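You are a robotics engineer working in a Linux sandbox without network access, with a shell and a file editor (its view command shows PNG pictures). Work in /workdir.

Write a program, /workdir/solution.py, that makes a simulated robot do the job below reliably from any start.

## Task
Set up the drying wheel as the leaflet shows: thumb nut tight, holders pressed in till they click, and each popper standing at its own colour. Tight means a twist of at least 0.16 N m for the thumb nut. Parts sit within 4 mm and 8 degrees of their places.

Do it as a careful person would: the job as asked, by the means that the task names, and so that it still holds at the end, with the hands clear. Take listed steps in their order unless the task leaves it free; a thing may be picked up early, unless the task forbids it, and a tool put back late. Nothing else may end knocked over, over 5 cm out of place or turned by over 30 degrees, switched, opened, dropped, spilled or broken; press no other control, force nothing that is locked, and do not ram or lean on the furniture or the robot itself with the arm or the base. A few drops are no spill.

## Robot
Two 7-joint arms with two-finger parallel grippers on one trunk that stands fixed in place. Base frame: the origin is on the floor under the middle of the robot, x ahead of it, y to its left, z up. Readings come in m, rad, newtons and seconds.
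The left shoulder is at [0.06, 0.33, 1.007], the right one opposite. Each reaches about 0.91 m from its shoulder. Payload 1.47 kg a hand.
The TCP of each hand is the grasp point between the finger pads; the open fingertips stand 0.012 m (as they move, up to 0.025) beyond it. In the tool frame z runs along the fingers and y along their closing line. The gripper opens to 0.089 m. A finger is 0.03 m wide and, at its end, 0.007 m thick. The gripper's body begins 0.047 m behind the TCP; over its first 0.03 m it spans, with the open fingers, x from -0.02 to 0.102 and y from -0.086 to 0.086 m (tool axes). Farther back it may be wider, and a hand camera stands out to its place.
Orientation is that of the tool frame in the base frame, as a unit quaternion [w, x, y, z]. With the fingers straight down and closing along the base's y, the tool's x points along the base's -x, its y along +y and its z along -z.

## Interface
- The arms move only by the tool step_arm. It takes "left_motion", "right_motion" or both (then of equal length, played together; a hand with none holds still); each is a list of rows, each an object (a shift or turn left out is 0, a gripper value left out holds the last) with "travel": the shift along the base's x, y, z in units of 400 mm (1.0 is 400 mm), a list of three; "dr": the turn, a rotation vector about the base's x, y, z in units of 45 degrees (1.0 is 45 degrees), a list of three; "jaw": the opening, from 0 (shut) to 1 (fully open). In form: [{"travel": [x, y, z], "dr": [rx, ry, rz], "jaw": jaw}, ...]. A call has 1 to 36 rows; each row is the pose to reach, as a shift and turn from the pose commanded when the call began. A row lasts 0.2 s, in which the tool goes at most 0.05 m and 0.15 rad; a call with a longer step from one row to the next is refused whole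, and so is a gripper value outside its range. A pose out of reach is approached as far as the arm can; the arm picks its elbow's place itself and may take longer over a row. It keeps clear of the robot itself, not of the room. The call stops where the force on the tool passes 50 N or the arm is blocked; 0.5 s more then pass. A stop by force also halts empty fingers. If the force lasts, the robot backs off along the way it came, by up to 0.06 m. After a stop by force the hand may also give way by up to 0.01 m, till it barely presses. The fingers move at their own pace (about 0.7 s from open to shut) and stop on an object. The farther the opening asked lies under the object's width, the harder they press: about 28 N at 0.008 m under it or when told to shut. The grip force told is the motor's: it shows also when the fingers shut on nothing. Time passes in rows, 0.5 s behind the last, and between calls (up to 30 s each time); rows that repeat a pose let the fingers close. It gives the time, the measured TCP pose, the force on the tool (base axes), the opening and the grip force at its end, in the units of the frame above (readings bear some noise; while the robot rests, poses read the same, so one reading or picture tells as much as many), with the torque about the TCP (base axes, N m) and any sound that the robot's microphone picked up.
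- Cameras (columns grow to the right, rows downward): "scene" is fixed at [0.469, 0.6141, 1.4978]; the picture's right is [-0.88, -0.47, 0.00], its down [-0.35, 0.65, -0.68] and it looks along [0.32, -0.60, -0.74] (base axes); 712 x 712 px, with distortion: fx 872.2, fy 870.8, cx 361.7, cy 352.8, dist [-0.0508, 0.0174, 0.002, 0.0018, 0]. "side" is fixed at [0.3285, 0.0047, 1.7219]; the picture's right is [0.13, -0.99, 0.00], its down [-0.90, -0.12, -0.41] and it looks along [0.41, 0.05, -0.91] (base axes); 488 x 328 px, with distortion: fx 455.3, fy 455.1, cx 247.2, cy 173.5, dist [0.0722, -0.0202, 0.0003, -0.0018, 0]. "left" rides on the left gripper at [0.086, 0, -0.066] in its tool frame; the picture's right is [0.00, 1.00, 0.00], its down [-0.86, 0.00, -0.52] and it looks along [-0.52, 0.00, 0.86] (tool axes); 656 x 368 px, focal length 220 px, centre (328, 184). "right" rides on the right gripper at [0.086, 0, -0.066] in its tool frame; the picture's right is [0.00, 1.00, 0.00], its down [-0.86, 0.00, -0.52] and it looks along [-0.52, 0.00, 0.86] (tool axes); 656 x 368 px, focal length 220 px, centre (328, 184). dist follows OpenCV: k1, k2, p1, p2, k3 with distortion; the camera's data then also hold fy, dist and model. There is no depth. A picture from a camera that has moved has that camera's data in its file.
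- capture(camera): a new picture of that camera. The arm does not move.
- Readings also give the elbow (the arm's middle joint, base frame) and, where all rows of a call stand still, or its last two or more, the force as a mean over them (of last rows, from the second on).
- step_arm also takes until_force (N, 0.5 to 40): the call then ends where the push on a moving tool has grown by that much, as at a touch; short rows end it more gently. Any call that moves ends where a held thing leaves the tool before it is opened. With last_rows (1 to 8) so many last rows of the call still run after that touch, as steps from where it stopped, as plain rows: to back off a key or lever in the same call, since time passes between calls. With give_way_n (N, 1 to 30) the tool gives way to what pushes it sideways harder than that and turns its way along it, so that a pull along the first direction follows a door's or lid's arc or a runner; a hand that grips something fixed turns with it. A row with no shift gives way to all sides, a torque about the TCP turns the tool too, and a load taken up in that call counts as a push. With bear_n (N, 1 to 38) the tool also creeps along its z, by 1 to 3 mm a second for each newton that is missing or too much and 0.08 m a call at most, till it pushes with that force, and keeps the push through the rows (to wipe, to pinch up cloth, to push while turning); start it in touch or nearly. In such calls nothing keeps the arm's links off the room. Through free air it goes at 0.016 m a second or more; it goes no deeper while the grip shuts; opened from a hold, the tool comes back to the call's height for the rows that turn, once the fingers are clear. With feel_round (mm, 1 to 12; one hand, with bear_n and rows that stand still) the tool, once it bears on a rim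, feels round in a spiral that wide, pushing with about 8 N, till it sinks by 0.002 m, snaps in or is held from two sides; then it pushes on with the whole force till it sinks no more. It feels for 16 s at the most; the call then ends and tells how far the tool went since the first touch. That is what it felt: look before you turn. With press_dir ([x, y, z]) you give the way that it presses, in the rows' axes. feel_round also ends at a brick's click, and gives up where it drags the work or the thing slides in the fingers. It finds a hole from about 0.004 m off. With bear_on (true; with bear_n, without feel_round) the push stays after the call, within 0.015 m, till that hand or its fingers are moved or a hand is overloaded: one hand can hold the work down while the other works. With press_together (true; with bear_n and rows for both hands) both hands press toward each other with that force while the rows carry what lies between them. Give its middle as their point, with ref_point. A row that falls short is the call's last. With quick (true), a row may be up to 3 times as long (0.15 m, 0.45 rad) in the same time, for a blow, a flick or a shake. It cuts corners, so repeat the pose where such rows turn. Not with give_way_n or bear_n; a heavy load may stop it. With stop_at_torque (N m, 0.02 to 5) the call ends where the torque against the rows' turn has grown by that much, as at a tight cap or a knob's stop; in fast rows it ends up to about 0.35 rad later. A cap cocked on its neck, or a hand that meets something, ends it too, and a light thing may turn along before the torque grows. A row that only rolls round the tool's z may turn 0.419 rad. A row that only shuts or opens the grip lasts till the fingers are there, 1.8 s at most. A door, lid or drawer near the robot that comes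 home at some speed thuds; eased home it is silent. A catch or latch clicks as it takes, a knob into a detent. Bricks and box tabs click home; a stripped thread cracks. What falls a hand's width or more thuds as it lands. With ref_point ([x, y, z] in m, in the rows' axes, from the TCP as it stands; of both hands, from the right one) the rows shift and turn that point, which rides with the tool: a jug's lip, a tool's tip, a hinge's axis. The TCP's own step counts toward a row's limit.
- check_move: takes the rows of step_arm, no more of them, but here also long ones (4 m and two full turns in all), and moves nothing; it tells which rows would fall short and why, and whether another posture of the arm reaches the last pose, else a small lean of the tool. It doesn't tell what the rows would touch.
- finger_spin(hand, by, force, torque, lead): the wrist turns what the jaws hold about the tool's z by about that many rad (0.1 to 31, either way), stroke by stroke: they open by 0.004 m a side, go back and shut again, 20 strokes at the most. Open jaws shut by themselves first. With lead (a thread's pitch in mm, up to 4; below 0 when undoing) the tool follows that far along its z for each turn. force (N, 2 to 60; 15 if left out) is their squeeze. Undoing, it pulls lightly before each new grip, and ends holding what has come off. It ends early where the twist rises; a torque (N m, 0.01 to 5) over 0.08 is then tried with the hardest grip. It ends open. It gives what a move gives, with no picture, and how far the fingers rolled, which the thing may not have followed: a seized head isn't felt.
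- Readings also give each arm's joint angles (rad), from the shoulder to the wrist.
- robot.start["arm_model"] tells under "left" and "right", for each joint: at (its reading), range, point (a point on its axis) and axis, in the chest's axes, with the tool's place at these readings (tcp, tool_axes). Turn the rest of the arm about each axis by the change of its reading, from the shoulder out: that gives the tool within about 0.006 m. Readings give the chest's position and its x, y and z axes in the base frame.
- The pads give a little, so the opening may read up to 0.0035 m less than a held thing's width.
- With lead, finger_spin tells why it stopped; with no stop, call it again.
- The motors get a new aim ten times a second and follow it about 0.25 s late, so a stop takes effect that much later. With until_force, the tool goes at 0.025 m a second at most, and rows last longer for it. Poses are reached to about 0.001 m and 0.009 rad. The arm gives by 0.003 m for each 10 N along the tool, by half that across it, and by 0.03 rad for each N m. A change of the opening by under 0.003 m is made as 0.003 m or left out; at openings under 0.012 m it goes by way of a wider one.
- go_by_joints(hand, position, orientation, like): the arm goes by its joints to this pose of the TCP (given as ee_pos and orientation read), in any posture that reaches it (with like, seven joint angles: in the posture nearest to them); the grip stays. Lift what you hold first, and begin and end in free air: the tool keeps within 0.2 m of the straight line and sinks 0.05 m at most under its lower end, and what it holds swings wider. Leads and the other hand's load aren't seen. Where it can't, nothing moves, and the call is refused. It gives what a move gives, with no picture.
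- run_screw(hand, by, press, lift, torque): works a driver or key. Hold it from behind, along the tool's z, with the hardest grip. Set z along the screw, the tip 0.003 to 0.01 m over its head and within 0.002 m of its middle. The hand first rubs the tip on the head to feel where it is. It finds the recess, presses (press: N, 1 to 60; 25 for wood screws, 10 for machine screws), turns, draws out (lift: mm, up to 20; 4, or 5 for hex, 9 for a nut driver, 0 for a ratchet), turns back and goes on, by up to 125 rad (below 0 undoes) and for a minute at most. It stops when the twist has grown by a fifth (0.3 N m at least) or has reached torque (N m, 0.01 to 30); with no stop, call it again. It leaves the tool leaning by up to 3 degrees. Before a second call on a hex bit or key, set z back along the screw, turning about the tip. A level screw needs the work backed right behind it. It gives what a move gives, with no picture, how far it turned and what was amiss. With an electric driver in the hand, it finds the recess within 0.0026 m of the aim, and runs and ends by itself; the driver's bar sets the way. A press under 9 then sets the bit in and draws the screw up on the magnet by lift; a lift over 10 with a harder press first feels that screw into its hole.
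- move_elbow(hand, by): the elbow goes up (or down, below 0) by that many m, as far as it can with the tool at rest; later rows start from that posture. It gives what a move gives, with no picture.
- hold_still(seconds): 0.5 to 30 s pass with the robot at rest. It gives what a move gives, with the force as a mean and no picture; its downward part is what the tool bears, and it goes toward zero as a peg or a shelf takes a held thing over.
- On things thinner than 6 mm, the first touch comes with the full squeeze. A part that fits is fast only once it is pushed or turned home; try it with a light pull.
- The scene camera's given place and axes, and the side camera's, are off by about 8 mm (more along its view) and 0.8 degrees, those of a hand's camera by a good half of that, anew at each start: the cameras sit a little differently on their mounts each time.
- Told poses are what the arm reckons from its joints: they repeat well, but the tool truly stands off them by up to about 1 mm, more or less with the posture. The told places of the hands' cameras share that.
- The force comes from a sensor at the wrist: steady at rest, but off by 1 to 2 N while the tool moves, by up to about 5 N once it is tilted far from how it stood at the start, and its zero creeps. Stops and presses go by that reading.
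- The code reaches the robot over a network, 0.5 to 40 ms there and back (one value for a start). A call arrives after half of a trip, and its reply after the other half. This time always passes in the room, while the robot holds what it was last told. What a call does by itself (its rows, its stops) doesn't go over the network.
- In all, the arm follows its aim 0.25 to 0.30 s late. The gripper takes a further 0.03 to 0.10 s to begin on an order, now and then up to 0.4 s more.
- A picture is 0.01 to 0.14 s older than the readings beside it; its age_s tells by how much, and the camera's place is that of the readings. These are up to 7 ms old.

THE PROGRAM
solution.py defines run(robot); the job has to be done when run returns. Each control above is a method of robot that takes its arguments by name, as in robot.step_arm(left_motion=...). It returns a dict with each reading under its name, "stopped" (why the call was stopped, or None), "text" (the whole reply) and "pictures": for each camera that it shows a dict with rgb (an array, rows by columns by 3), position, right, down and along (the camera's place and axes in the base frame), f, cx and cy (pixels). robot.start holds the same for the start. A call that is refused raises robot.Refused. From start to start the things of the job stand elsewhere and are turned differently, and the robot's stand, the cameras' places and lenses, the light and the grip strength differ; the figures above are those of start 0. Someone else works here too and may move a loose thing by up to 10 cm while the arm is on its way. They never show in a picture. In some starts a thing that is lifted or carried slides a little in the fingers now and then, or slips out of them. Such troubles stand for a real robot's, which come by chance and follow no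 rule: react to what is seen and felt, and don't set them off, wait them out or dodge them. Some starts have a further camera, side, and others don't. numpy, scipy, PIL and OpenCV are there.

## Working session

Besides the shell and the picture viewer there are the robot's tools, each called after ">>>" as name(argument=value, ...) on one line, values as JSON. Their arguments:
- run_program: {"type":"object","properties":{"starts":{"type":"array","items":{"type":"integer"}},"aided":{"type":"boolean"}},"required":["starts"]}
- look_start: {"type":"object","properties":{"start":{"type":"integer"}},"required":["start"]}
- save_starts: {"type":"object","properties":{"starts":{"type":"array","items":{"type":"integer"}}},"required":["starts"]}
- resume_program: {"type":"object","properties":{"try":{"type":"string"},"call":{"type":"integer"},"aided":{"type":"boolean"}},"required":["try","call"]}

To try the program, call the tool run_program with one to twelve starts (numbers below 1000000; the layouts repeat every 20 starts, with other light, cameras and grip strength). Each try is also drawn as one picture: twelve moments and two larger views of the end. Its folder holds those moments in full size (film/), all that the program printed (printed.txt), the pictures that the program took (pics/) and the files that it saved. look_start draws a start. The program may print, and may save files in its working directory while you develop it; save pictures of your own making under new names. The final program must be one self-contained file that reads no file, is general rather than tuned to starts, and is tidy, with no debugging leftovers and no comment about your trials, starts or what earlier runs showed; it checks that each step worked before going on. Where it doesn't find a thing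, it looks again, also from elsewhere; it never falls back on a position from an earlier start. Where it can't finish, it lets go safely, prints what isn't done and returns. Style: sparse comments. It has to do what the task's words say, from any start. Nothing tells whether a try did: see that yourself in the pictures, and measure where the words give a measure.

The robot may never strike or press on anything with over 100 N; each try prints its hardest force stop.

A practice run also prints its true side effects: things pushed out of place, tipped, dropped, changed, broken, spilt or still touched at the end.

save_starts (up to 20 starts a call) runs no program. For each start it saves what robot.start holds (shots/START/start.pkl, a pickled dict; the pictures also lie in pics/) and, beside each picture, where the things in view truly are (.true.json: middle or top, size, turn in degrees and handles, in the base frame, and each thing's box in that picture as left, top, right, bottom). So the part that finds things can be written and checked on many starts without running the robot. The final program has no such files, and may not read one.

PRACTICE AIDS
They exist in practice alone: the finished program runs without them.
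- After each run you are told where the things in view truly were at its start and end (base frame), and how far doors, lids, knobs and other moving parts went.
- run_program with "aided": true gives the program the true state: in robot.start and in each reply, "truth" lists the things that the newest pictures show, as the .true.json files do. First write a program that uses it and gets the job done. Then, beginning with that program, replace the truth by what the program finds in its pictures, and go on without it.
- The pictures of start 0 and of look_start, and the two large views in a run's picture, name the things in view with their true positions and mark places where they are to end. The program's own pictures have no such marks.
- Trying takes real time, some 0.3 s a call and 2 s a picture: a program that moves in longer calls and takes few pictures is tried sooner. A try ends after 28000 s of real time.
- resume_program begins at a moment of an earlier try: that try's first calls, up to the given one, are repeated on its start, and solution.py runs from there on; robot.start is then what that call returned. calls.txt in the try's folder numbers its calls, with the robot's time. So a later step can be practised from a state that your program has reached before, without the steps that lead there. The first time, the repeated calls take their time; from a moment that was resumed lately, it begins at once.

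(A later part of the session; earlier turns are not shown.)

View /workdir/runs/038_start29/film.png

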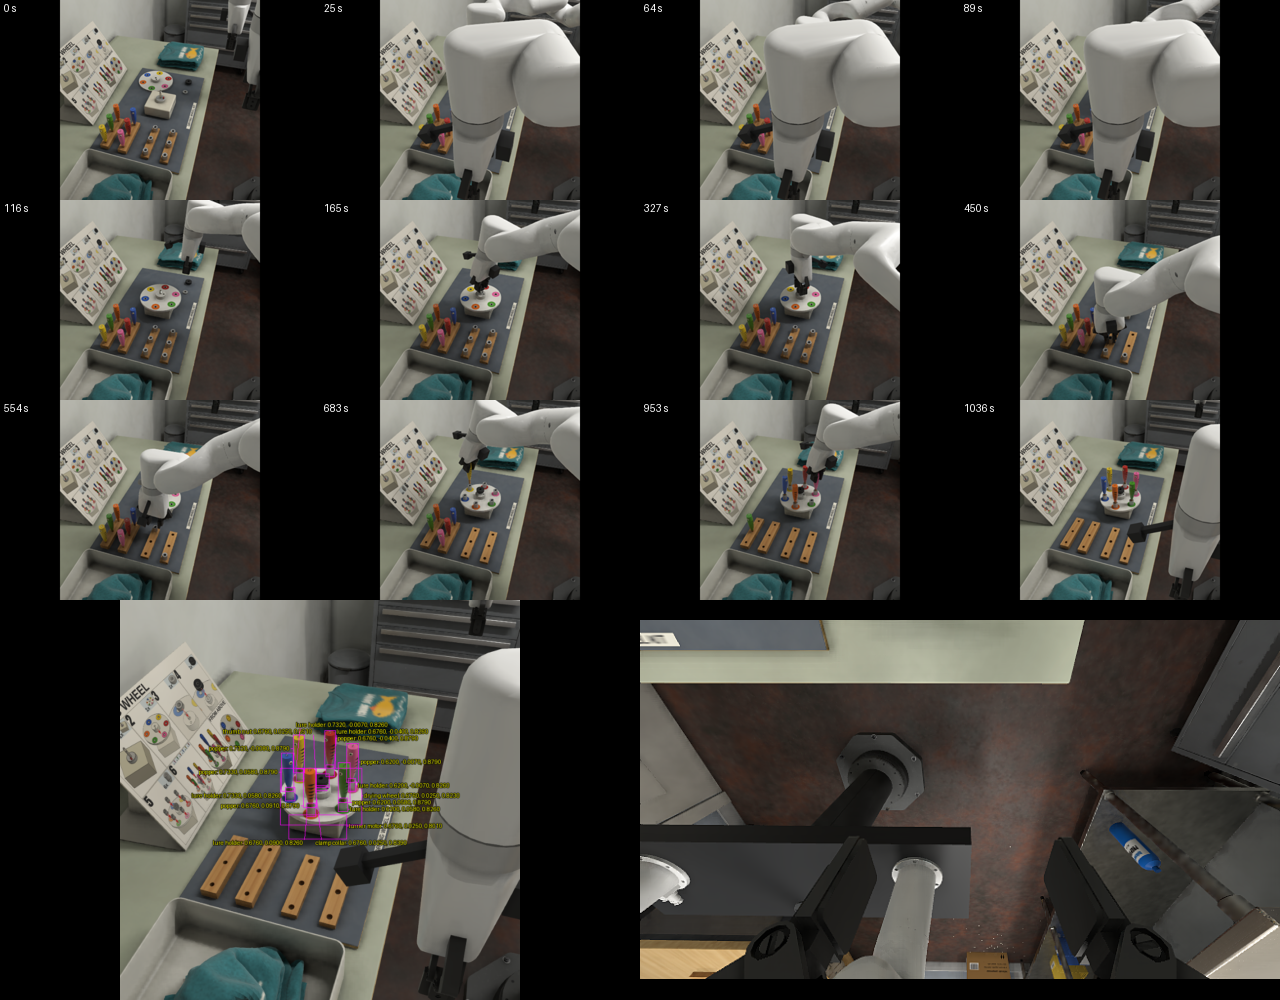

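```bash
cd /workdir && cat build.sh && wc -l dev/p*.py && cat dev/p1*.py
```

```text
#!/bin/bash
cd /workdir; cat dev/p[0-9]_*.py "$@" > solution.py; python3 -m py_compile solution.py && python3 -m pyflakes solution.py 2>/dev/null | head
  540 dev/p1_vision.py
  223 dev/p2_hand.py
  592 dev/p3_job.py
  241 dev/p4_steps.py
 1596 total
"""Set up the drying wheel: wheel, clamp collar, thumb nut, six holders, six poppers."""
import copy
from collections import namedtuple
from dataclasses import dataclass, field
from itertools import combinations, product

import cv2
import numpy as np
from scipy.ndimage import gaussian_filter1d
from scipy.optimize import least_squares, linear_sum_assignment
from scipy.spatial import ConvexHull
from scipy.spatial.transform import Rotation as Rot

UP = np.array([0.0, 0.0, 1.0])


class Trouble(Exception):
    """A step did not work."""


# ---------------------------------------------------------------- geometry

def level(angle):
    return np.array([np.cos(angle), np.sin(angle), 0.0])


def wrap(angle):
    return (angle + np.pi) % (2 * np.pi) - np.pi


def apart(a, b):
    return float(np.hypot(a[0] - b[0], a[1] - b[1]))


def circle(centre, radius, count):
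    angles = np.arange(count) * 2 * np.pi / count
    return np.asarray(centre) + radius * np.stack([np.cos(angles), np.sin(angles), 0 * angles], -1)


def block(half_x, half_y, heights):
    """Points that fill a box."""
    rows = (np.linspace(-half, half, int(half / 0.004) + 2) for half in (half_x, half_y))
    return np.array(list(product(*rows, heights)))


@dataclass
class Pose:
    at: np.ndarray
    turn: Rot = field(default_factory=Rot.identity)

    def __call__(self, points):
        return self.turn.apply(points) + self.at

    def __mul__(self, other):
        return Pose(self(other.at), self.turn * other.turn)

    def inverse(self):
        return Pose(-self.turn.inv().apply(self.at), self.turn.inv())

    def shifted(self, shift):
        return Pose(self.at + shift, self.turn)

    @property
    def axis(self):
        return self.turn.apply(UP)

    @property
    def tilt(self):
        return float(np.arccos(np.clip(self.axis[2], -1, 1)))

    @property
    def yaw(self):
        x = self.turn.apply([1, 0, 0])
        return float(np.arctan2(x[1], x[0]))

    @property
    def heading(self):
        return float(np.arctan2(*self.axis[1::-1]))


def upright(at, yaw=0.0):
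    return Pose(np.array(at, float), Rot.from_euler('z', yaw))


# ---------------------------------------------------------------- the kit (sizes in m)

SEAT_CIRCLE, RING_RADIUS, WHEEL_RADIUS, DISC_HEIGHT, HUB_HEIGHT = 0.065, 0.0162, 0.085, 0.008, 0.016
PIN_OFFSET, PIN_HEIGHT, SHAFT_HEIGHT, THREAD_PITCH_MM = 0.013, 0.008, 0.041, 1.25
HOLDER_BODY, PEG_DEPTH = 0.022, 0.015
SEATS = np.array([SEAT_CIRCLE * level(np.radians(30 + 60 * k)) for k in range(6)])


@dataclass(eq=False)
class Shape:
    """A round part, with its origin in the middle of its upper face."""
    name: str
    rims: list          # circles (centre, radius) on that face
    solids: list        # convex lathe profiles of (z, radius)
    rest: float         # height of that face over the mat as the kit is laid out
    width: float = 0.0  # where it is gripped
    dip: float = 0.0    # how far under that face the fingertips go
    under: tuple = ()   # circles on its lowest face
    housing: tuple = ()  # further convex pieces, as points
    outlined: bool = True

    @property
    def length(self):
        return -self.solids[-1][-1][0]

    @property
    def crown(self):
        return self.solids[0][0][0]

    @property
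    def radius(self):
        return np.linalg.norm(np.vstack(self.hulls())[:, :2], axis=1).max()

    @property
    def middle(self):
        return (self.crown - self.length) / 2 * UP

    def girth(self, heights):
        """The diameter at these heights."""
        return 2 * np.interp(heights, *np.vstack(self.solids)[::-1].T)

    def hulls(self, extra=0.0):
        return [*(np.vstack([circle((0, 0, z), r + extra, 16 + int(200 * r)) for z, r in profile])
                  for profile in self.solids), *self.housing]

    def posed(self, middle, tilt, heading=0.0):
        """The pose with its middle at a point and its axis tipped toward the heading."""
        return Pose(np.array(middle), Rot.from_euler('ZY', [heading, tilt])) * Pose(-self.middle)


def tube(top, bottom, radius):
    return [(top, radius), (bottom, radius)]


def rims(*radii, z=0.0):
    return [((0, 0, z), radius) for radius in radii]


MOTOR = Shape('motor', rims(0.0196), [tube(SHAFT_HEIGHT, 0, 0.004), tube(0, -0.012, 0.02)],
              rest=0.062, housing=(block(0.056, 0.056, (-0.012, -0.036, -0.06)),), outlined=False)
WHEEL = Shape('wheel', [(seat, RING_RADIUS) for seat in SEATS],
              [tube(HUB_HEIGHT, 0, 0.021), tube(0, -DISC_HEIGHT, WHEEL_RADIUS)],
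              rest=DISC_HEIGHT, width=0.042, dip=-0.003, outlined=False)
COLLAR = Shape('clamp collar', rims(0.0117, 0.005), [tube(0, -0.008, 0.0117)], rest=0.008, width=0.0235, dip=0.006)
NUT = Shape('thumb nut', rims(0.01575, 0.0044), [tube(0, -0.01, 0.01575), tube(-0.01, -0.016, 0.0098)],
            rest=0.016, width=0.032, dip=0.012, under=rims(0.0098, 0.0044, z=-0.016))
HOLDER = Shape('holder', rims(0.009, 0.0054), [tube(0, -HOLDER_BODY, 0.009), tube(-HOLDER_BODY, -0.03, 0.0045)],
               rest=0.034, width=0.018, dip=0.018, under=rims(0.0045, z=-0.03))
POPPER = Shape('popper', rims(0.0102),
               [[(0, 0.0102), (-0.012, 0.0108), (-0.03, 0.011), (-0.046, 0.0099), (-0.062, 0.0077), (-0.078, 0.0046)],
                tube(-0.078, -0.1, 0.0037)], rest=0.104, width=0.022, dip=0.034)
RACKS = {HOLDER: (0.015, 0.012), POPPER: (0.017, 0.018)}  # margin round the holes, height


@dataclass(eq=False)
class Part:
    shape: Shape
    pose: Pose
    colour: np.ndarray = None
    home: Pose = None   # where it was last picked up
    lost: bool = False
    tries: int = 0
    misses: list = field(default_factory=list)  # tool poses from which it could not be gripped

    @property
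    def middle(self):
        return self.pose(self.shape.middle)

    @property
    def foot(self):
        return np.vstack(self.hulls())[:, 2].min()

    def hulls(self, extra=0.0):
        return [self.pose(hull) for hull in self.shape.hulls(extra)]

    def cloud(self):
        rings = list(self.shape.housing)
        for profile in self.shape.solids:
            heights, radii = np.array(profile[::-1]).T
            for z in np.linspace(heights[0], heights[-1], int(np.ptp(heights) / 0.012) + 2):
                for radius in np.arange(np.interp(z, heights, radii), 0, -0.02):
                    rings.append(circle((0, 0, z), radius, 8 + int(400 * radius)))
        return self.pose(np.vstack(rings))


# ---------------------------------------------------------------- seeing

class View:
    """A hand camera's picture. mount is the camera's true pose in its told frame."""

    def __init__(self, picture, mount, white, fingers):
        self.rgb = picture['rgb'].astype(np.float32) / np.float32(white)
        axes = np.array([picture['right'], picture['down'], picture['along']], float).T
        self.told = Pose(np.array(picture['position'], float), Rot.from_matrix(axes))
        self.focal = picture['f']
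        self.middle = np.array([picture['cx'], picture['cy']]) - 0.5
        camera = self.told * mount
        self.eye, self.axes = camera.at, camera.turn.as_matrix()
        self.free = np.zeros(self.rgb.shape[:2], np.uint8)
        self.free[2:-2, 2:-2] = 1
        self.hide(fingers)

    def hide(self, hulls):
        for hull in hulls:
            corners = np.clip(self.project(hull), -5000, 5000)
            cv2.fillConvexPoly(self.free, cv2.convexHull(corners.round().astype(np.int32)), 0)

    def past(self, parts, height):
        """The same view without what these parts cover where they rise above this height."""
        view = copy.copy(self)
        view.free = self.free.copy()
        view.hide(hull for part in parts for hull in part.hulls(0.001) if hull[:, 2].max() > height + 0.004)
        return view

    def project(self, points):
        local = (np.asarray(points) - self.eye) @ self.axes
        return self.focal * local[..., :2] / np.maximum(local[..., 2:], 1e-3) + self.middle

    def sample(self, pixels):
        grid = np.clip(pixels, -9, 9999).astype(np.float32).reshape(-1, pixels.shape[-2], 2)
        colours = cv2.remap(self.rgb, grid, None, cv2.INTER_CUBIC, borderMode=cv2.BORDER_REPLICATE)
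        return np.maximum(colours, 0).reshape(pixels.shape[:-1] + (3,))

    def shows(self, pixels):
        index = np.clip(pixels.round(), 0, np.array(self.free.shape[::-1]) - 1).astype(int)
        return self.free[index[..., 1], index[..., 0]] > 0

    def colour(self, points):
        """Median colour of the points that are in sight, or None."""
        pixels = self.project(points)
        seen = self.shows(pixels)
        return np.median(self.sample(pixels)[seen], axis=0) + 1 if seen.mean() > 0.3 else None


class Plan:
    """Views redrawn as one map of the edges in a horizontal plane; the steepest views count most."""

    def __init__(self, views, centre, half, cell):
        steps = np.arange(-half, half + cell / 2, cell)
        self.points = np.stack(np.broadcast_arrays(centre[0] + steps[None], centre[1] + steps[:, None], centre[2]), -1)
        grain, total = 0, 1e-9
        for view in views:
            pixels, ray = view.project(self.points), view.eye - self.points
            seen = view.shows(pixels)
            shade = cv2.GaussianBlur(np.log(view.sample(pixels) + 12), (0, 0), 0.9)
            gx, gy = (cv2.Sobel(shade, cv2.CV_32F, *d, scale=1 / 8) for d in ((1, 0), (0, 1)))
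            power = (gx * gx + gy * gy).sum(2)
            floor = 4 * np.median(power[seen]) + 2e-5 if seen.any() else 1.0
            weight = seen * (ray[..., 2] ** 2 / (ray * ray).sum(2)) ** 6
            grain = grain + np.array([(gx * gx - gy * gy).sum(2), (2 * gx * gy).sum(2)]) * weight / (power + floor)
            total = total + weight
        self.cell, self.grain = cell, (grain / total).astype(np.float32)

    def likeness(self, starts, ends):
        """For each cell, how much of a figure of these lines round it is edge (at most 1)."""
        reach = int(np.abs([starts, ends]).max() / self.cell) + 2
        kernel = np.zeros((3, 2 * reach + 1, 2 * reach + 1), np.float32)
        for start, end in zip(starts[:, :2] / self.cell + reach, ends[:, :2] / self.cell + reach):
            angle = 2 * np.arctan2(*(end - start)[::-1])
            x, y = np.linspace(start, end, int(2 * apart(start, end)) + 1).round().astype(int).T
            for layer, value in zip(kernel, (-np.cos(angle), -np.sin(angle), 1)):
                np.add.at(layer, (y, x), value)
        return sum(cv2.filter2D(grain, -1, layer / kernel[2].sum()) for grain, layer in zip(self.grain, kernel))

    def roundness(self, radius):
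        """For each cell, how much of a circle of this radius round it is edge (at most 1)."""
        reach = int(radius / self.cell) + 3
        y, x = np.mgrid[-reach:reach + 1, -reach:reach + 1]
        band = np.exp(-0.5 * ((np.hypot(x, y) - radius / self.cell) / 0.6) ** 2)
        angle = 2 * np.arctan2(y, x)
        return sum(cv2.filter2D(grain, -1, (band * wave(angle) / band.sum()).astype(np.float32))
                   for grain, wave in zip(self.grain, (np.cos, np.sin)))

    def peaks(self, score, least, most=30):
        tops = np.argwhere((score >= cv2.dilate(score, np.ones((7, 7), np.uint8))) & (score > least))
        return sorted(map(tuple, tops), key=lambda top: -score[top])[:most]


def outline(view, shape, pose):
    """Points (in the part's frame) and picture normals of the edges that the part should show."""
    points, normals, covers = [], [], []

    def add(ring):
        pixels = view.project(pose(ring))
        along = np.roll(pixels, -1, 0) - np.roll(pixels, 1, 0)
        normal = np.stack([along[:, 1], -along[:, 0]], -1) / (np.linalg.norm(along, axis=1)[:, None] + 1e-9)
        keep = view.shows(pixels)
        for cover in covers:
            keep &= [cv2.pointPolygonTest(cover, tuple(pixel), True) < -1 for pixel in pixels]
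        points.append(ring[keep])
        normals.append(normal[keep])

    def cover(ring):
        covers.append(cv2.convexHull(view.project(pose(ring)).astype(np.float32)))

    eye = pose.inverse()(view.eye)
    steep = abs(eye[2]) > 0.3 * np.linalg.norm(eye)
    face = (shape.rims if eye[2] > 0 else shape.under) if steep else []
    for centre, radius in face:
        add(circle(centre, radius, 40 if radius > 0.006 else 24))
    if face:
        cover(circle(*face[0], 40))
    for profile in shape.solids[::1 if eye[2] > 0 else -1] if shape.outlined else ():
        knots = np.vstack([circle((0, 0, z), r, 48) for z, r in profile])
        pixels = view.project(pose(knots)).astype(np.float32)
        order = cv2.convexHull(pixels, returnPoints=False)[:, 0]
        order = np.append(order, order[0])
        path = np.append(0, np.cumsum(np.linalg.norm(np.diff(pixels[order], axis=0), axis=1)))
        marks = np.linspace(0, path[-1], int(np.clip(path[-1] / 2.5, 32, 120)), endpoint=False)
        add(np.stack([np.interp(marks, path, knots[order, k]) for k in range(3)], -1))
        cover(knots)
    return np.vstack(points), np.vstack(normals)


def nearest_edges(view, pixels, normals, width):
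    """Offsets along the normals to the clearest edge within width pixels; nan where there is none."""
    steps = np.arange(-width - 1, width + 1.01, 0.25)
    strips = np.sqrt(view.sample(pixels[:, None] + steps[None, :, None] * normals[:, None]) + 4)
    slope = np.linalg.norm(gaussian_filter1d(strips, 2.5, axis=1, order=1), axis=2) * 4
    crest = np.zeros_like(slope)
    inner = slope[:, 1:-1]
    crest[:, 1:-1] = inner * (inner > slope[:, :-2]) * (inner >= slope[:, 2:])
    best = np.clip((crest * np.exp(-0.5 * (steps / width) ** 2)).argmax(1), 1, len(steps) - 2)
    before, top, after = (slope[np.arange(len(best)), best + k] for k in (-1, 0, 1))
    offset = steps[best] + 0.125 * (before - after) / np.minimum(before - 2 * top + after, -1e-6)
    return np.where((crest[np.arange(len(best)), best] > 0.4) & (np.abs(offset) <= width + 0.5), offset, np.nan)


def track(views, shape, start, freedom, widths=(4, 2.5, 1.5, 1.5)):
    """Fit a part's edges. Each row of freedom is one standard deviation of (shift, turn) from start.
    Gives the pose and the share of edge points that were met."""
    def posed(x):
        change = x @ freedom
        return Pose(start.at + change[:3], Rot.from_rotvec(change[3:]) * start.turn)

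    x, met = np.zeros(len(freedom)), 0.0
    for width in widths:
        pose, matches, expected = posed(x), [], 0
        for view in views:
            points, normals = outline(view, shape, pose)
            if len(points):
                pixels = view.project(pose(points))
                offset = nearest_edges(view, pixels, normals, width)
                found = np.isfinite(offset)
                if found.any():
                    matches.append((view, points[found], normals[found], (pixels + offset[:, None] * normals)[found]))
                expected += len(points)
        if sum(len(match[1]) for match in matches) < 12:
            return pose, 0.0

        def misses(x):
            pose = posed(x)
            return np.concatenate([((view.project(pose(p)) - edge) * n).sum(1) for view, p, n, edge in matches])

        for _ in range(3):
            miss = misses(x)
            slope = np.stack([(misses(x + step) - miss) * 100 for step in np.eye(len(x)) / 100], -1)
            weighted = slope.T / (1 + (miss / (0.3 * width)) ** 2)
            x = x - np.linalg.solve(weighted @ slope + np.eye(len(x)), weighted @ miss + x)
        met = float((np.abs(misses(x)) < 0.7).sum() / expected)
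    return posed(x), met


def best_track(views, shape, starts, freedom, widths=(4, 2.5, 1.5, 1.5)):
    """The best of the fits from several starts; the first start is preferred."""
    fits = [track(views, shape, start, freedom, widths) for start in starts]
    return max(fits, key=lambda fit: fit[1] + 0.04 * (fit is fits[0]))


def round_faces(view, shape, centre, reach):
    """The two likeliest middles of the part's face within reach of the centre."""
    plan = Plan([view], centre, reach + shape.rims[0][1] + 0.003, 0.001)
    score = np.mean([plan.roundness(radius) for _, radius in shape.rims], axis=0)
    near = np.linalg.norm(plan.points - centre, axis=2) < reach
    return [plan.points[top] for top in plan.peaks(score * near, 0.15, 2)]


def loose(across=0.0, height=0.0, tilt=0.0, yaw=0.0):
    spread = np.diag([across, across, height, tilt, tilt, yaw])
    return spread[spread.any(1)]


def saturation(colour):
    return 1 - colour.min() / colour.max()


def unlike(a, b):
    """How far the hues of two colours differ, whatever their brightness and gloss."""
    a, b = a - a.mean(), b - b.mean()
    return float(np.linalg.norm(a / np.linalg.norm(a) - b / np.linalg.norm(b)))


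def find_wheel(view, centre, half, heights):
    """The best level hexagon of seat rings in the view (its yaw up to a sixth of a turn), or None."""
    best = (0.4, None)
    for z in heights:
        plan = Plan([view], (centre[0], centre[1], z), half + WHEEL_RADIUS, 0.002)
        rings = cv2.dilate(plan.roundness(RING_RADIUS), np.ones((3, 3), np.uint8))
        for yaw in np.radians(np.arange(0, 60, 3)):
            cells = (upright((0, 0, 0), yaw)(SEATS) / plan.cell).round().astype(int)
            score = sum(np.roll(rings, (-y, -x), (0, 1)) for x, y, _ in cells) / 6
            top = np.unravel_index(score.argmax(), score.shape)
            if score[top] > best[0]:
                best = (score[top], upright(plan.points[top], yaw))
    if best[1] is None:
        return None
    pose, _ = track([view], WHEEL, best[1], loose(0.01, 0.01, 0.02, 0.1), (6, 4))
    pose, met = track([view], WHEEL, pose, loose(0.01, 0.01, 0.05, 0.1), (2.5, 1.5))
    return pose if met > 0.55 else None


def facing_like(wheel, other):
    """The wheel's pose, counted by sixths of a turn to face as the other does."""
    return wheel * upright((0, 0, 0), round(wrap(other.yaw - wheel.yaw) / (np.pi / 3)) * np.pi / 3)


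def pin_hole_facing(view, wheel):
    """The wheel's pose with its x axis through the hub's pin hole, or None."""
    turns = [wheel * upright((0, 0, 0), k * np.pi / 3) for k in range(6)]
    shades = [view.colour(pose(circle((PIN_OFFSET, 0, HUB_HEIGHT), 0.0015, 8))) for pose in turns]
    shades = np.array([np.inf if shade is None else shade.mean() for shade in shades])
    darkest, second = np.sort(shades)[:2]
    return turns[shades.argmin()] if np.isfinite(second) and darkest < 0.8 * second else None


def pin_facing(views, flange):
    """The flange's pose with its x axis through the red drive pin, or None."""
    redness = np.zeros(120)
    for view in views:
        for z in np.linspace(0.3, 0.9, 4) * PIN_HEIGHT:
            pixels = view.project(circle(flange.at + z * UP, PIN_OFFSET, 120))
            r, g, b = (view.sample(pixels) + 8).T
            redness += view.shows(pixels) * np.clip(r / np.maximum(g, b) - 1.3, 0, 0.7) / (4 * len(views))
    pointer = redness ** 2 @ circle((0, 0, 0), 1, 120)
    if redness.max() < 0.2 or np.linalg.norm(pointer) < 0.9 * (redness ** 2).sum():
        return None
    return upright(flange.at, np.arctan2(pointer[1], pointer[0]))


def face_colour(view, shape, pose):
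    return view.colour(pose(circle((0, 0, 0), 0.75 * shape.rims[0][1], 20)))


def resembles(view, shape, pose):
    """Whether the shades of a round thing are those of this kind of part."""
    if shape is MOTOR:
        return pin_facing([view], pose) is not None
    face, hole = face_colour(view, shape, pose), view.colour(pose(circle((0, 0, 0), 0.002, 8)))
    if face is None or hole is None:
        return False
    if shape is POPPER:
        return saturation(face) > 0.3
    if shape is NUT:
        around = view.colour(pose(circle((0, 0, 0), 0.024, 24)))
        return saturation(face) < 0.35 and around is not None and face.mean() < 1.1 * around.mean()
    return saturation(face) < 0.35 and face.mean() > 1.5 * hole.mean()


def find_parts(views, shape, centre, half):
    """Upright parts of this kind with their faces at the centre's height, the clearest first.
    Where there are several views, the best three count."""
    plans = [Plan([view], centre, half, 0.001) for view in views]
    scores = [np.mean([plan.roundness(radius) for _, radius in shape.rims], axis=0) for plan in plans]
    found = []
    for top in plans[0].peaks(np.sort(scores, axis=0)[-3:].mean(0), 0.2):
        point = plans[0].points[top]
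        near = [view for view in views if view.shows(view.project(point))]
        near = sorted(near, key=lambda view: apart(view.eye, point))[:4]
        if len(near) >= min(len(views), 2) and any(resembles(view, shape, upright(point)) for view in near):
            pose, _ = track(near, shape, upright(point), loose(0.002, 0.001), (2, 1.5, 1.5))
            mets = [edges_met([view], shape, pose, 0.9) * resembles(view, shape, pose) for view in near]
            shares = sorted(met.sum() / max(len(met), 32) for met in mets)
            found.append((np.mean(shares[-3:]), pose))
    return [pose for share, pose in sorted(found, key=lambda item: -item[0]) if share > 0.45]


def guesses(views, shape, centre, half):
    """Poses of a part that has a round face, or its axis, in the level plane through the centre."""
    plan, poses = Plan(views, centre, half, 0.002 if shape is POPPER else 0.001), []
    for tilt, circles in ((0, shape.rims), (np.pi, shape.under)):
        if circles:
            score = np.mean([plan.roundness(radius) for _, radius in circles], axis=0)
            poses += [shape.posed(plan.points[top] + shape.middle, tilt) for top in plan.peaks(score, 0.3, 3)]
    side = np.array([(0, r, z) for profile in shape.solids for z, r in profile])
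    corners = np.vstack([side, side[::-1] * (1, -1, 1)])
    headings = np.radians(np.arange(0, 360, 5 if shape is POPPER else 10))
    figures = [shape.posed((0, 0, 0), np.pi / 2, heading)(corners) for heading in headings]
    scores = np.array([plan.likeness(figure, np.roll(figure, 1, 0)) for figure in figures])
    return poses + [shape.posed(plan.points[top], np.pi / 2, headings[scores[:, top[0], top[1]].argmax()])
                    for top in plan.peaks(scores.max(0), 0.25, 6)]


def edges_met(views, shape, pose, within=0.7):
    """For each edge point that the part should show, whether it is there within so many pixels."""
    met = [np.zeros(0, bool)]
    for view in views:
        points, normals = outline(view, shape, pose)
        if len(points):
            met.append(np.abs(nearest_edges(view, view.project(pose(points)), normals, 1.5)) < within)
    return np.concatenate(met)


def evidence(views, earlier, shape, pose):
    """How surely the views show the part, and not something that the earlier views show there too."""
    now, before = edges_met(views, shape, pose), edges_met(earlier, shape, pose)
    chance = max(0.35, 1.5 * before.sum() / (len(before) + 20))
    return (now.sum() - chance * len(now)) / np.sqrt(len(now) + 50)


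def head_colour(views, shape, pose):
    """The median colour of the part's upper end, or None."""
    points = pose(np.vstack([circle((0, 0, -z), shape.width / 4, 8) for z in np.linspace(0, 0.7 * shape.dip, 6)]))
    colours = [colour for view in views if (colour := view.colour(points)) is not None]
    return np.median(colours, axis=0) if colours else None


def camera_mount(sightings):
    """The camera's mount error and the wheel's pose from (view, wheel as seen) pairs.
    Also gives the misfit, in units of what the arm's own errors explain."""
    first = sightings[0][1]

    def unpack(x):
        wheel = Pose(first.at + x[6:9], Rot.from_rotvec(x[9:]) * upright(UP, first.yaw).turn)
        return Pose(x[:3], Rot.from_rotvec(x[3:6])), wheel

    def misses(x):
        mount, wheel = unpack(x)
        rows = [x[:3] / (0.004, 0.004, 0.01), x[3:6] / 0.005, x[9:11] / 0.002]
        for view, seen in sightings:
            off = wheel.inverse() * view.told * mount * view.told.inverse() * facing_like(seen, first)
            rows += [off.at / 0.0006, off.turn.as_rotvec() / 0.004]
        return np.concatenate(rows)

    fit = least_squares(misses, np.zeros(12), x_scale=1e-3)
    return *unpack(fit.x), float(np.sqrt(np.mean(fit.fun[8:] ** 2)))
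```

```bash
cd /workdir && cat dev/p2*.py
```

```text
# ---------------------------------------------------------------- the hands

CAMERA_AT = np.array([0.086, 0.0, -0.066])
CAMERA_AXIS = np.array([-0.5172, 0.0, 0.8559])
CAMERA_DOWN = np.radians(31)  # the lean at which the camera looks straight down
FINGERS_DOWN = Rot.from_quat([1, 0, 0, 0])
FULL_GAP = 0.089


def attitude(head, lean, roll=0.0):
    """head is the side that the camera is on; lean tips the fingers toward it."""
    return Rot.from_euler('ZYX', [head, -lean, roll]) * FINGERS_DOWN


def fingertip(gap):
    """How far the fingertips stand beyond the TCP at this opening."""
    return np.sqrt(0.055 ** 2 - (gap / 2 - 0.0088) ** 2) - 0.030


def finger_hulls(gap):
    """Corner points of the convex pieces of both fingers, in the tool frame."""
    tip, pad = fingertip(gap), gap / 2
    blade = [(0.0155, pad, pad + 0.0075, tip + 0.0005), (0.0165, pad, pad + 0.013, tip - 0.038)]
    knuckle = [(0.019, pad, pad + 0.022, tip - 0.036), (0.019, pad, pad + 0.042, tip - 0.058),
               (0.019, 0.012, 0.05, -0.085)]
    return [np.array([(sx * x, side * y, z) for x, near, far, z in piece for sx in (-1, 1) for y in (near, far)])
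            for piece in (blade, knuckle) for side in (-1, 1)]


def hand_boxes(gap):
    """Opposite corners of boxes round the fingers, palm, camera and wrist, in the tool frame."""
    tip, pad = fingertip(gap), gap / 2
    boxes = np.array([[(-0.0155, 0, tip - 0.014), (0.0155, pad + 0.008, tip)],
                      [(-0.016, 0, tip - 0.038), (0.016, pad + 0.012, tip - 0.014)],
                      [(-0.019, 0, tip - 0.043), (0.019, pad + 0.024, tip - 0.036)],
                      [(-0.019, 0, tip - 0.051), (0.019, pad + 0.032, tip - 0.043)],
                      [(-0.02, 0, -0.077), (0.02, pad + 0.042, tip - 0.051)],
                      [(0.0, 0, -0.1), (0.105, 0.025, -0.047)],
                      [(-0.04, 0, -0.25), (0.04, 0.06, -0.077)]])
    boxes[:, 0, 1] = -boxes[:, 1, 1]
    return boxes


def clearance(tool, gap, points):
    """The least distance from the points to the hand; below zero inside it."""
    boxes = hand_boxes(gap)
    beyond = np.abs(tool.inverse()(points)[:, None] - boxes.mean(1)) - (boxes[:, 1] - boxes[:, 0]) / 2
    return float((np.linalg.norm(np.maximum(beyond, 0), axis=2) + np.minimum(beyond.max(2), 0)).min(initial=1))


def lowest(tool, gap):
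    """The height of the hand's lowest corner."""
    return tool.at[2] + (hand_boxes(gap) * tool.turn.inv().apply(UP)).min(1).sum(1).min()


def aimed(point, distance, head, lean):
    """The tool pose at which the camera has the point in its middle."""
    turn = attitude(head, lean)
    return Pose(point - turn.apply(CAMERA_AT + distance * CAMERA_AXIS), turn)


def grip_on(shape, lean):
    """The tool's pose in the frame of an upright part that it holds."""
    tips = 0.015 * abs(np.sin(lean)) - shape.dip
    half = min(shape.crown - tips, 0.024) / 2
    turn = attitude(0, lean)
    return Pose((tips + half) * UP - turn.apply(UP) * (fingertip(shape.width) - half / np.cos(lean)), turn)


def odd_grips(part):
    """Grips on a part however it lies, as (flaw, tool pose, the part's pose in the tool frame, width)."""
    shape, floor = part.shape, part.foot
    lie = shape.posed(part.middle, part.pose.tilt, part.pose.heading)
    spine = np.arange(-0.0005, -shape.length, -0.001)[:, None] * UP
    girths, enough = shape.girth(spine[:, 2]), min(-shape.solids[0][-1][0], 0.02)
    stations = np.arange(-min(-shape.solids[0][-1][0], 0.04) / 2, -shape.length, -0.035)
    kinds = [(attitude(0, lean), z * UP, float(shape.girth(z)))
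             for lean, z in product(np.radians(np.arange(-180, 180, 10)), stations)]
    if shape is HOLDER:
        kinds += [(attitude(0, 0, roll), shape.middle, shape.length) for roll in (-np.pi / 2, np.pi / 2)]
    for (turn, station, width), spin in product(kinds, np.radians(np.arange(0, 360, 10))):
        pose, tip = lie * upright((0, 0, 0), spin), fingertip(width)
        _, across, along = (pose.turn * turn).as_matrix()[2]
        if along > -0.4 or abs(across) > 0.55:
            continue
        for aside in np.arange(-0.024, 0.025, 0.004):
            seat = Pose(station - turn.apply((aside, 0, tip)), turn)
            seat = seat * Pose(min((floor + 0.0012 - lowest(pose * seat, width)) / along, 0.016) * UP)
            x, _, z = seat.inverse()(spine).T
            depth = np.clip(np.minimum(0.0155 - np.abs(x), tip - z) / 0.004, 0, 1)
            girth = girths[depth > 0].max(initial=0)
            hold = min(0.001 * depth[girths > girth - 0.002].sum() / enough, depth.max())
            if hold > 0.25:
                flaw = 3 * (1 - hold) + 20 * abs(aside) + 2 * abs(across) + 3 * (1 + along) - 20 * station[2]
                yield flaw, pose * seat, seat.inverse(), width if width > shape.width + 0.003 else girth


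def heard(reply, sound):
    return any(line.startswith('heard') and sound in line for line in reply['text'].splitlines())


class Hand:
    def __init__(self, robot, side):
        self.robot, self.side = robot, side
        self.sign = 1 if side == 'left' else -1
        self.shoulder = np.add(robot.start['chest position'], robot.start['arm_model'][side]['point'][0])
        self.mount, self.white = Pose(np.zeros(3)), np.ones(3)
        self.mat = None  # the mat's height as this hand's camera measures it
        self.load, self.grip, self.grip_gap, self.clicked = None, None, 0.0, False
        self.read(robot.start)

    def read(self, reply):
        w, x, y, z = reply[self.side + '_orientation']
        self.tool = Pose(np.array(reply[self.side + '_ee_pos'], float), Rot.from_quat([x, y, z, w]))
        self.gap, self.joints = reply[self.side + '_finger_gap'], reply[self.side + '_joint angles']
        self.force = np.array(reply[self.side + '_contact_force'], float)
        self.clicked |= heard(reply, 'snap') or heard(reply, 'click')
        if self.load:
            self.load.pose = self.tool * self.grip
            if self.gap < 0.5 * self.grip_gap:
                part, self.load = self.load, None
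                part.lost = True
                raise Trouble('the %s slipped out of the fingers' % part.shape.name)
        return reply

    def look(self):
        picture = self.robot.capture(camera=self.side)['pictures'][self.side]
        return View(picture, self.mount, self.white, [self.tool(hull) for hull in finger_hulls(self.gap)])

    def bearing(self, point):
        return float(np.arctan2(point[1] - self.shoulder[1], point[0] - self.shoulder[0]))

    def spare_reach(self, tool):
        wrist = tool((0, 0, -0.247)) - self.shoulder
        return 0.6488 - float(np.hypot(wrist[2], np.hypot(wrist[0], wrist[1]) - 0.076))

    def within_reach(self, tool):
        while self.spare_reach(tool) < 0.004:
            tool = tool.shifted(-0.005 * level(self.bearing(tool.at)))
        return tool

    def angles(self, tool):
        """Head, lean and roll, with the head counted within the range of the wrist."""
        head, pitch, roll = (tool.turn * FINGERS_DOWN).as_euler('ZYX')
        middle = self.bearing(tool.at)
        return np.array([middle + wrap(head - middle), -pitch, roll])

    def play(self, rows, **options):
        return self.read(self.robot.step_arm(**{self.side + '_motion': rows}, **options))

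    def move(self, goal, gap=None, stride=0.04, settle=0, **options):
        """Go straight to the goal. Tells whether something stopped the hand."""
        start, angles = self.tool, self.angles(self.tool)
        shift, swing = goal.at - start.at, self.angles(goal) - angles
        count = int(max(np.linalg.norm(shift) / stride, np.abs(swing).sum() / 0.14)) + 1
        if count + settle > 36 or abs(swing[0]) > 2.8:
            midway = Pose(start.at + shift / 2, attitude(*(angles + swing / 2)))
            return self.move(midway, gap, stride, **options) or self.move(goal, gap, stride, settle, **options)
        rows = []
        for share in np.minimum(np.arange(1, count + settle + 1) / count, 1):
            turn = attitude(*(angles + share * swing)) * start.turn.inv()
            rows.append({'travel': (share * shift / 0.4).tolist(), 'dr': (turn.as_rotvec() / (np.pi / 4)).tolist()})
            if gap is not None:
                rows[-1]['jaw'] = gap / FULL_GAP
        return bool(self.play(rows, **options)['stopped'])

    def go(self, goal, gap=None, exact=False, **options):
        """A move through free air."""
        if self.move(goal, gap, settle=2 if exact else 1, **options):
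            raise Trouble('the %s hand was stopped on its way' % self.side)
        if exact and np.linalg.norm(goal.at - self.tool.at) > 0.0003:
            self.move(goal, settle=1)
        if np.linalg.norm(goal.at - self.tool.at) > 0.01:
            raise Trouble('the %s hand fell short of its goal' % self.side)

    def unfold(self, goal):
        """Go to the goal in the posture that keeps the joints far from their ends over the table."""
        x, y, z, w = goal.turn.as_quat().tolist()
        self.read(self.robot.go_by_joints(hand=self.side, position=goal.at.tolist(), orientation=[w, x, y, z],
                                          like=[-0.3, 0.4, 0, 1.4, 0, 1.3, 0]))

    def jaws(self, gap):
        self.play([{'jaw': gap / FULL_GAP}] * 2)

    def feel_round(self, force):
        """Bear down and search for the hole in a small spiral."""
        self.play([{'travel': [0, 0, 0]}] * 5, bear_n=force, press_dir=[0, 0, -1], feel_round=3)

    def nudge(self, shift, turn=np.zeros(3)):
        """Change the commanded pose, which a push holds apart from the measured one, and come to rest."""
        count = int(np.linalg.norm(shift) / 0.004) + 1
        return self.play([{'travel': (share * shift / 0.4).tolist(), 'dr': (share * turn / (np.pi / 4)).tolist()}
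                          for share in np.minimum(np.arange(1, count + 3) / count, 1)])

    def press(self, most, deepest):
        """Push straight down in small steps until a click, the force most or the height deepest.
        The arm would give and tip under the load, so each step also works against that."""
        start, rest, told, turned = self.tool, self.force, np.zeros(3), np.zeros(3)
        flat, outward = np.array([1, 1, 0]), level(self.bearing(start.at))
        way = -(UP + 0.7 * start.axis * flat + 0.08 * outward)
        for _ in range(25):
            push = self.force - rest
            if self.clicked or push[2] > most or self.tool.at[2] < deepest:
                break
            shift = 0.0035 * way + (0.0002 * push + 0.5 * (start.at - self.tool.at)) * flat
            turn = 0.8 * (start.turn * self.tool.turn.inv()).as_rotvec() + 0.003 * np.cross(UP, outward)
            told, turned = told + shift, turned + turn
            if self.nudge(shift, turn)['stopped']:
                return
        self.nudge(self.tool.at - start.at - told + 0.0001 * max(self.force[2] - rest[2], 0) * UP, -turned)

    def hold(self, part):
        self.load, self.grip, self.grip_gap = part, self.tool.inverse() * part.pose, self.gap

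    def release(self, gap):
        self.load = None
        self.jaws(gap)

    def placing(self, pose):
        """The tool pose that puts the load at this pose."""
        return pose * self.grip.inverse()
```

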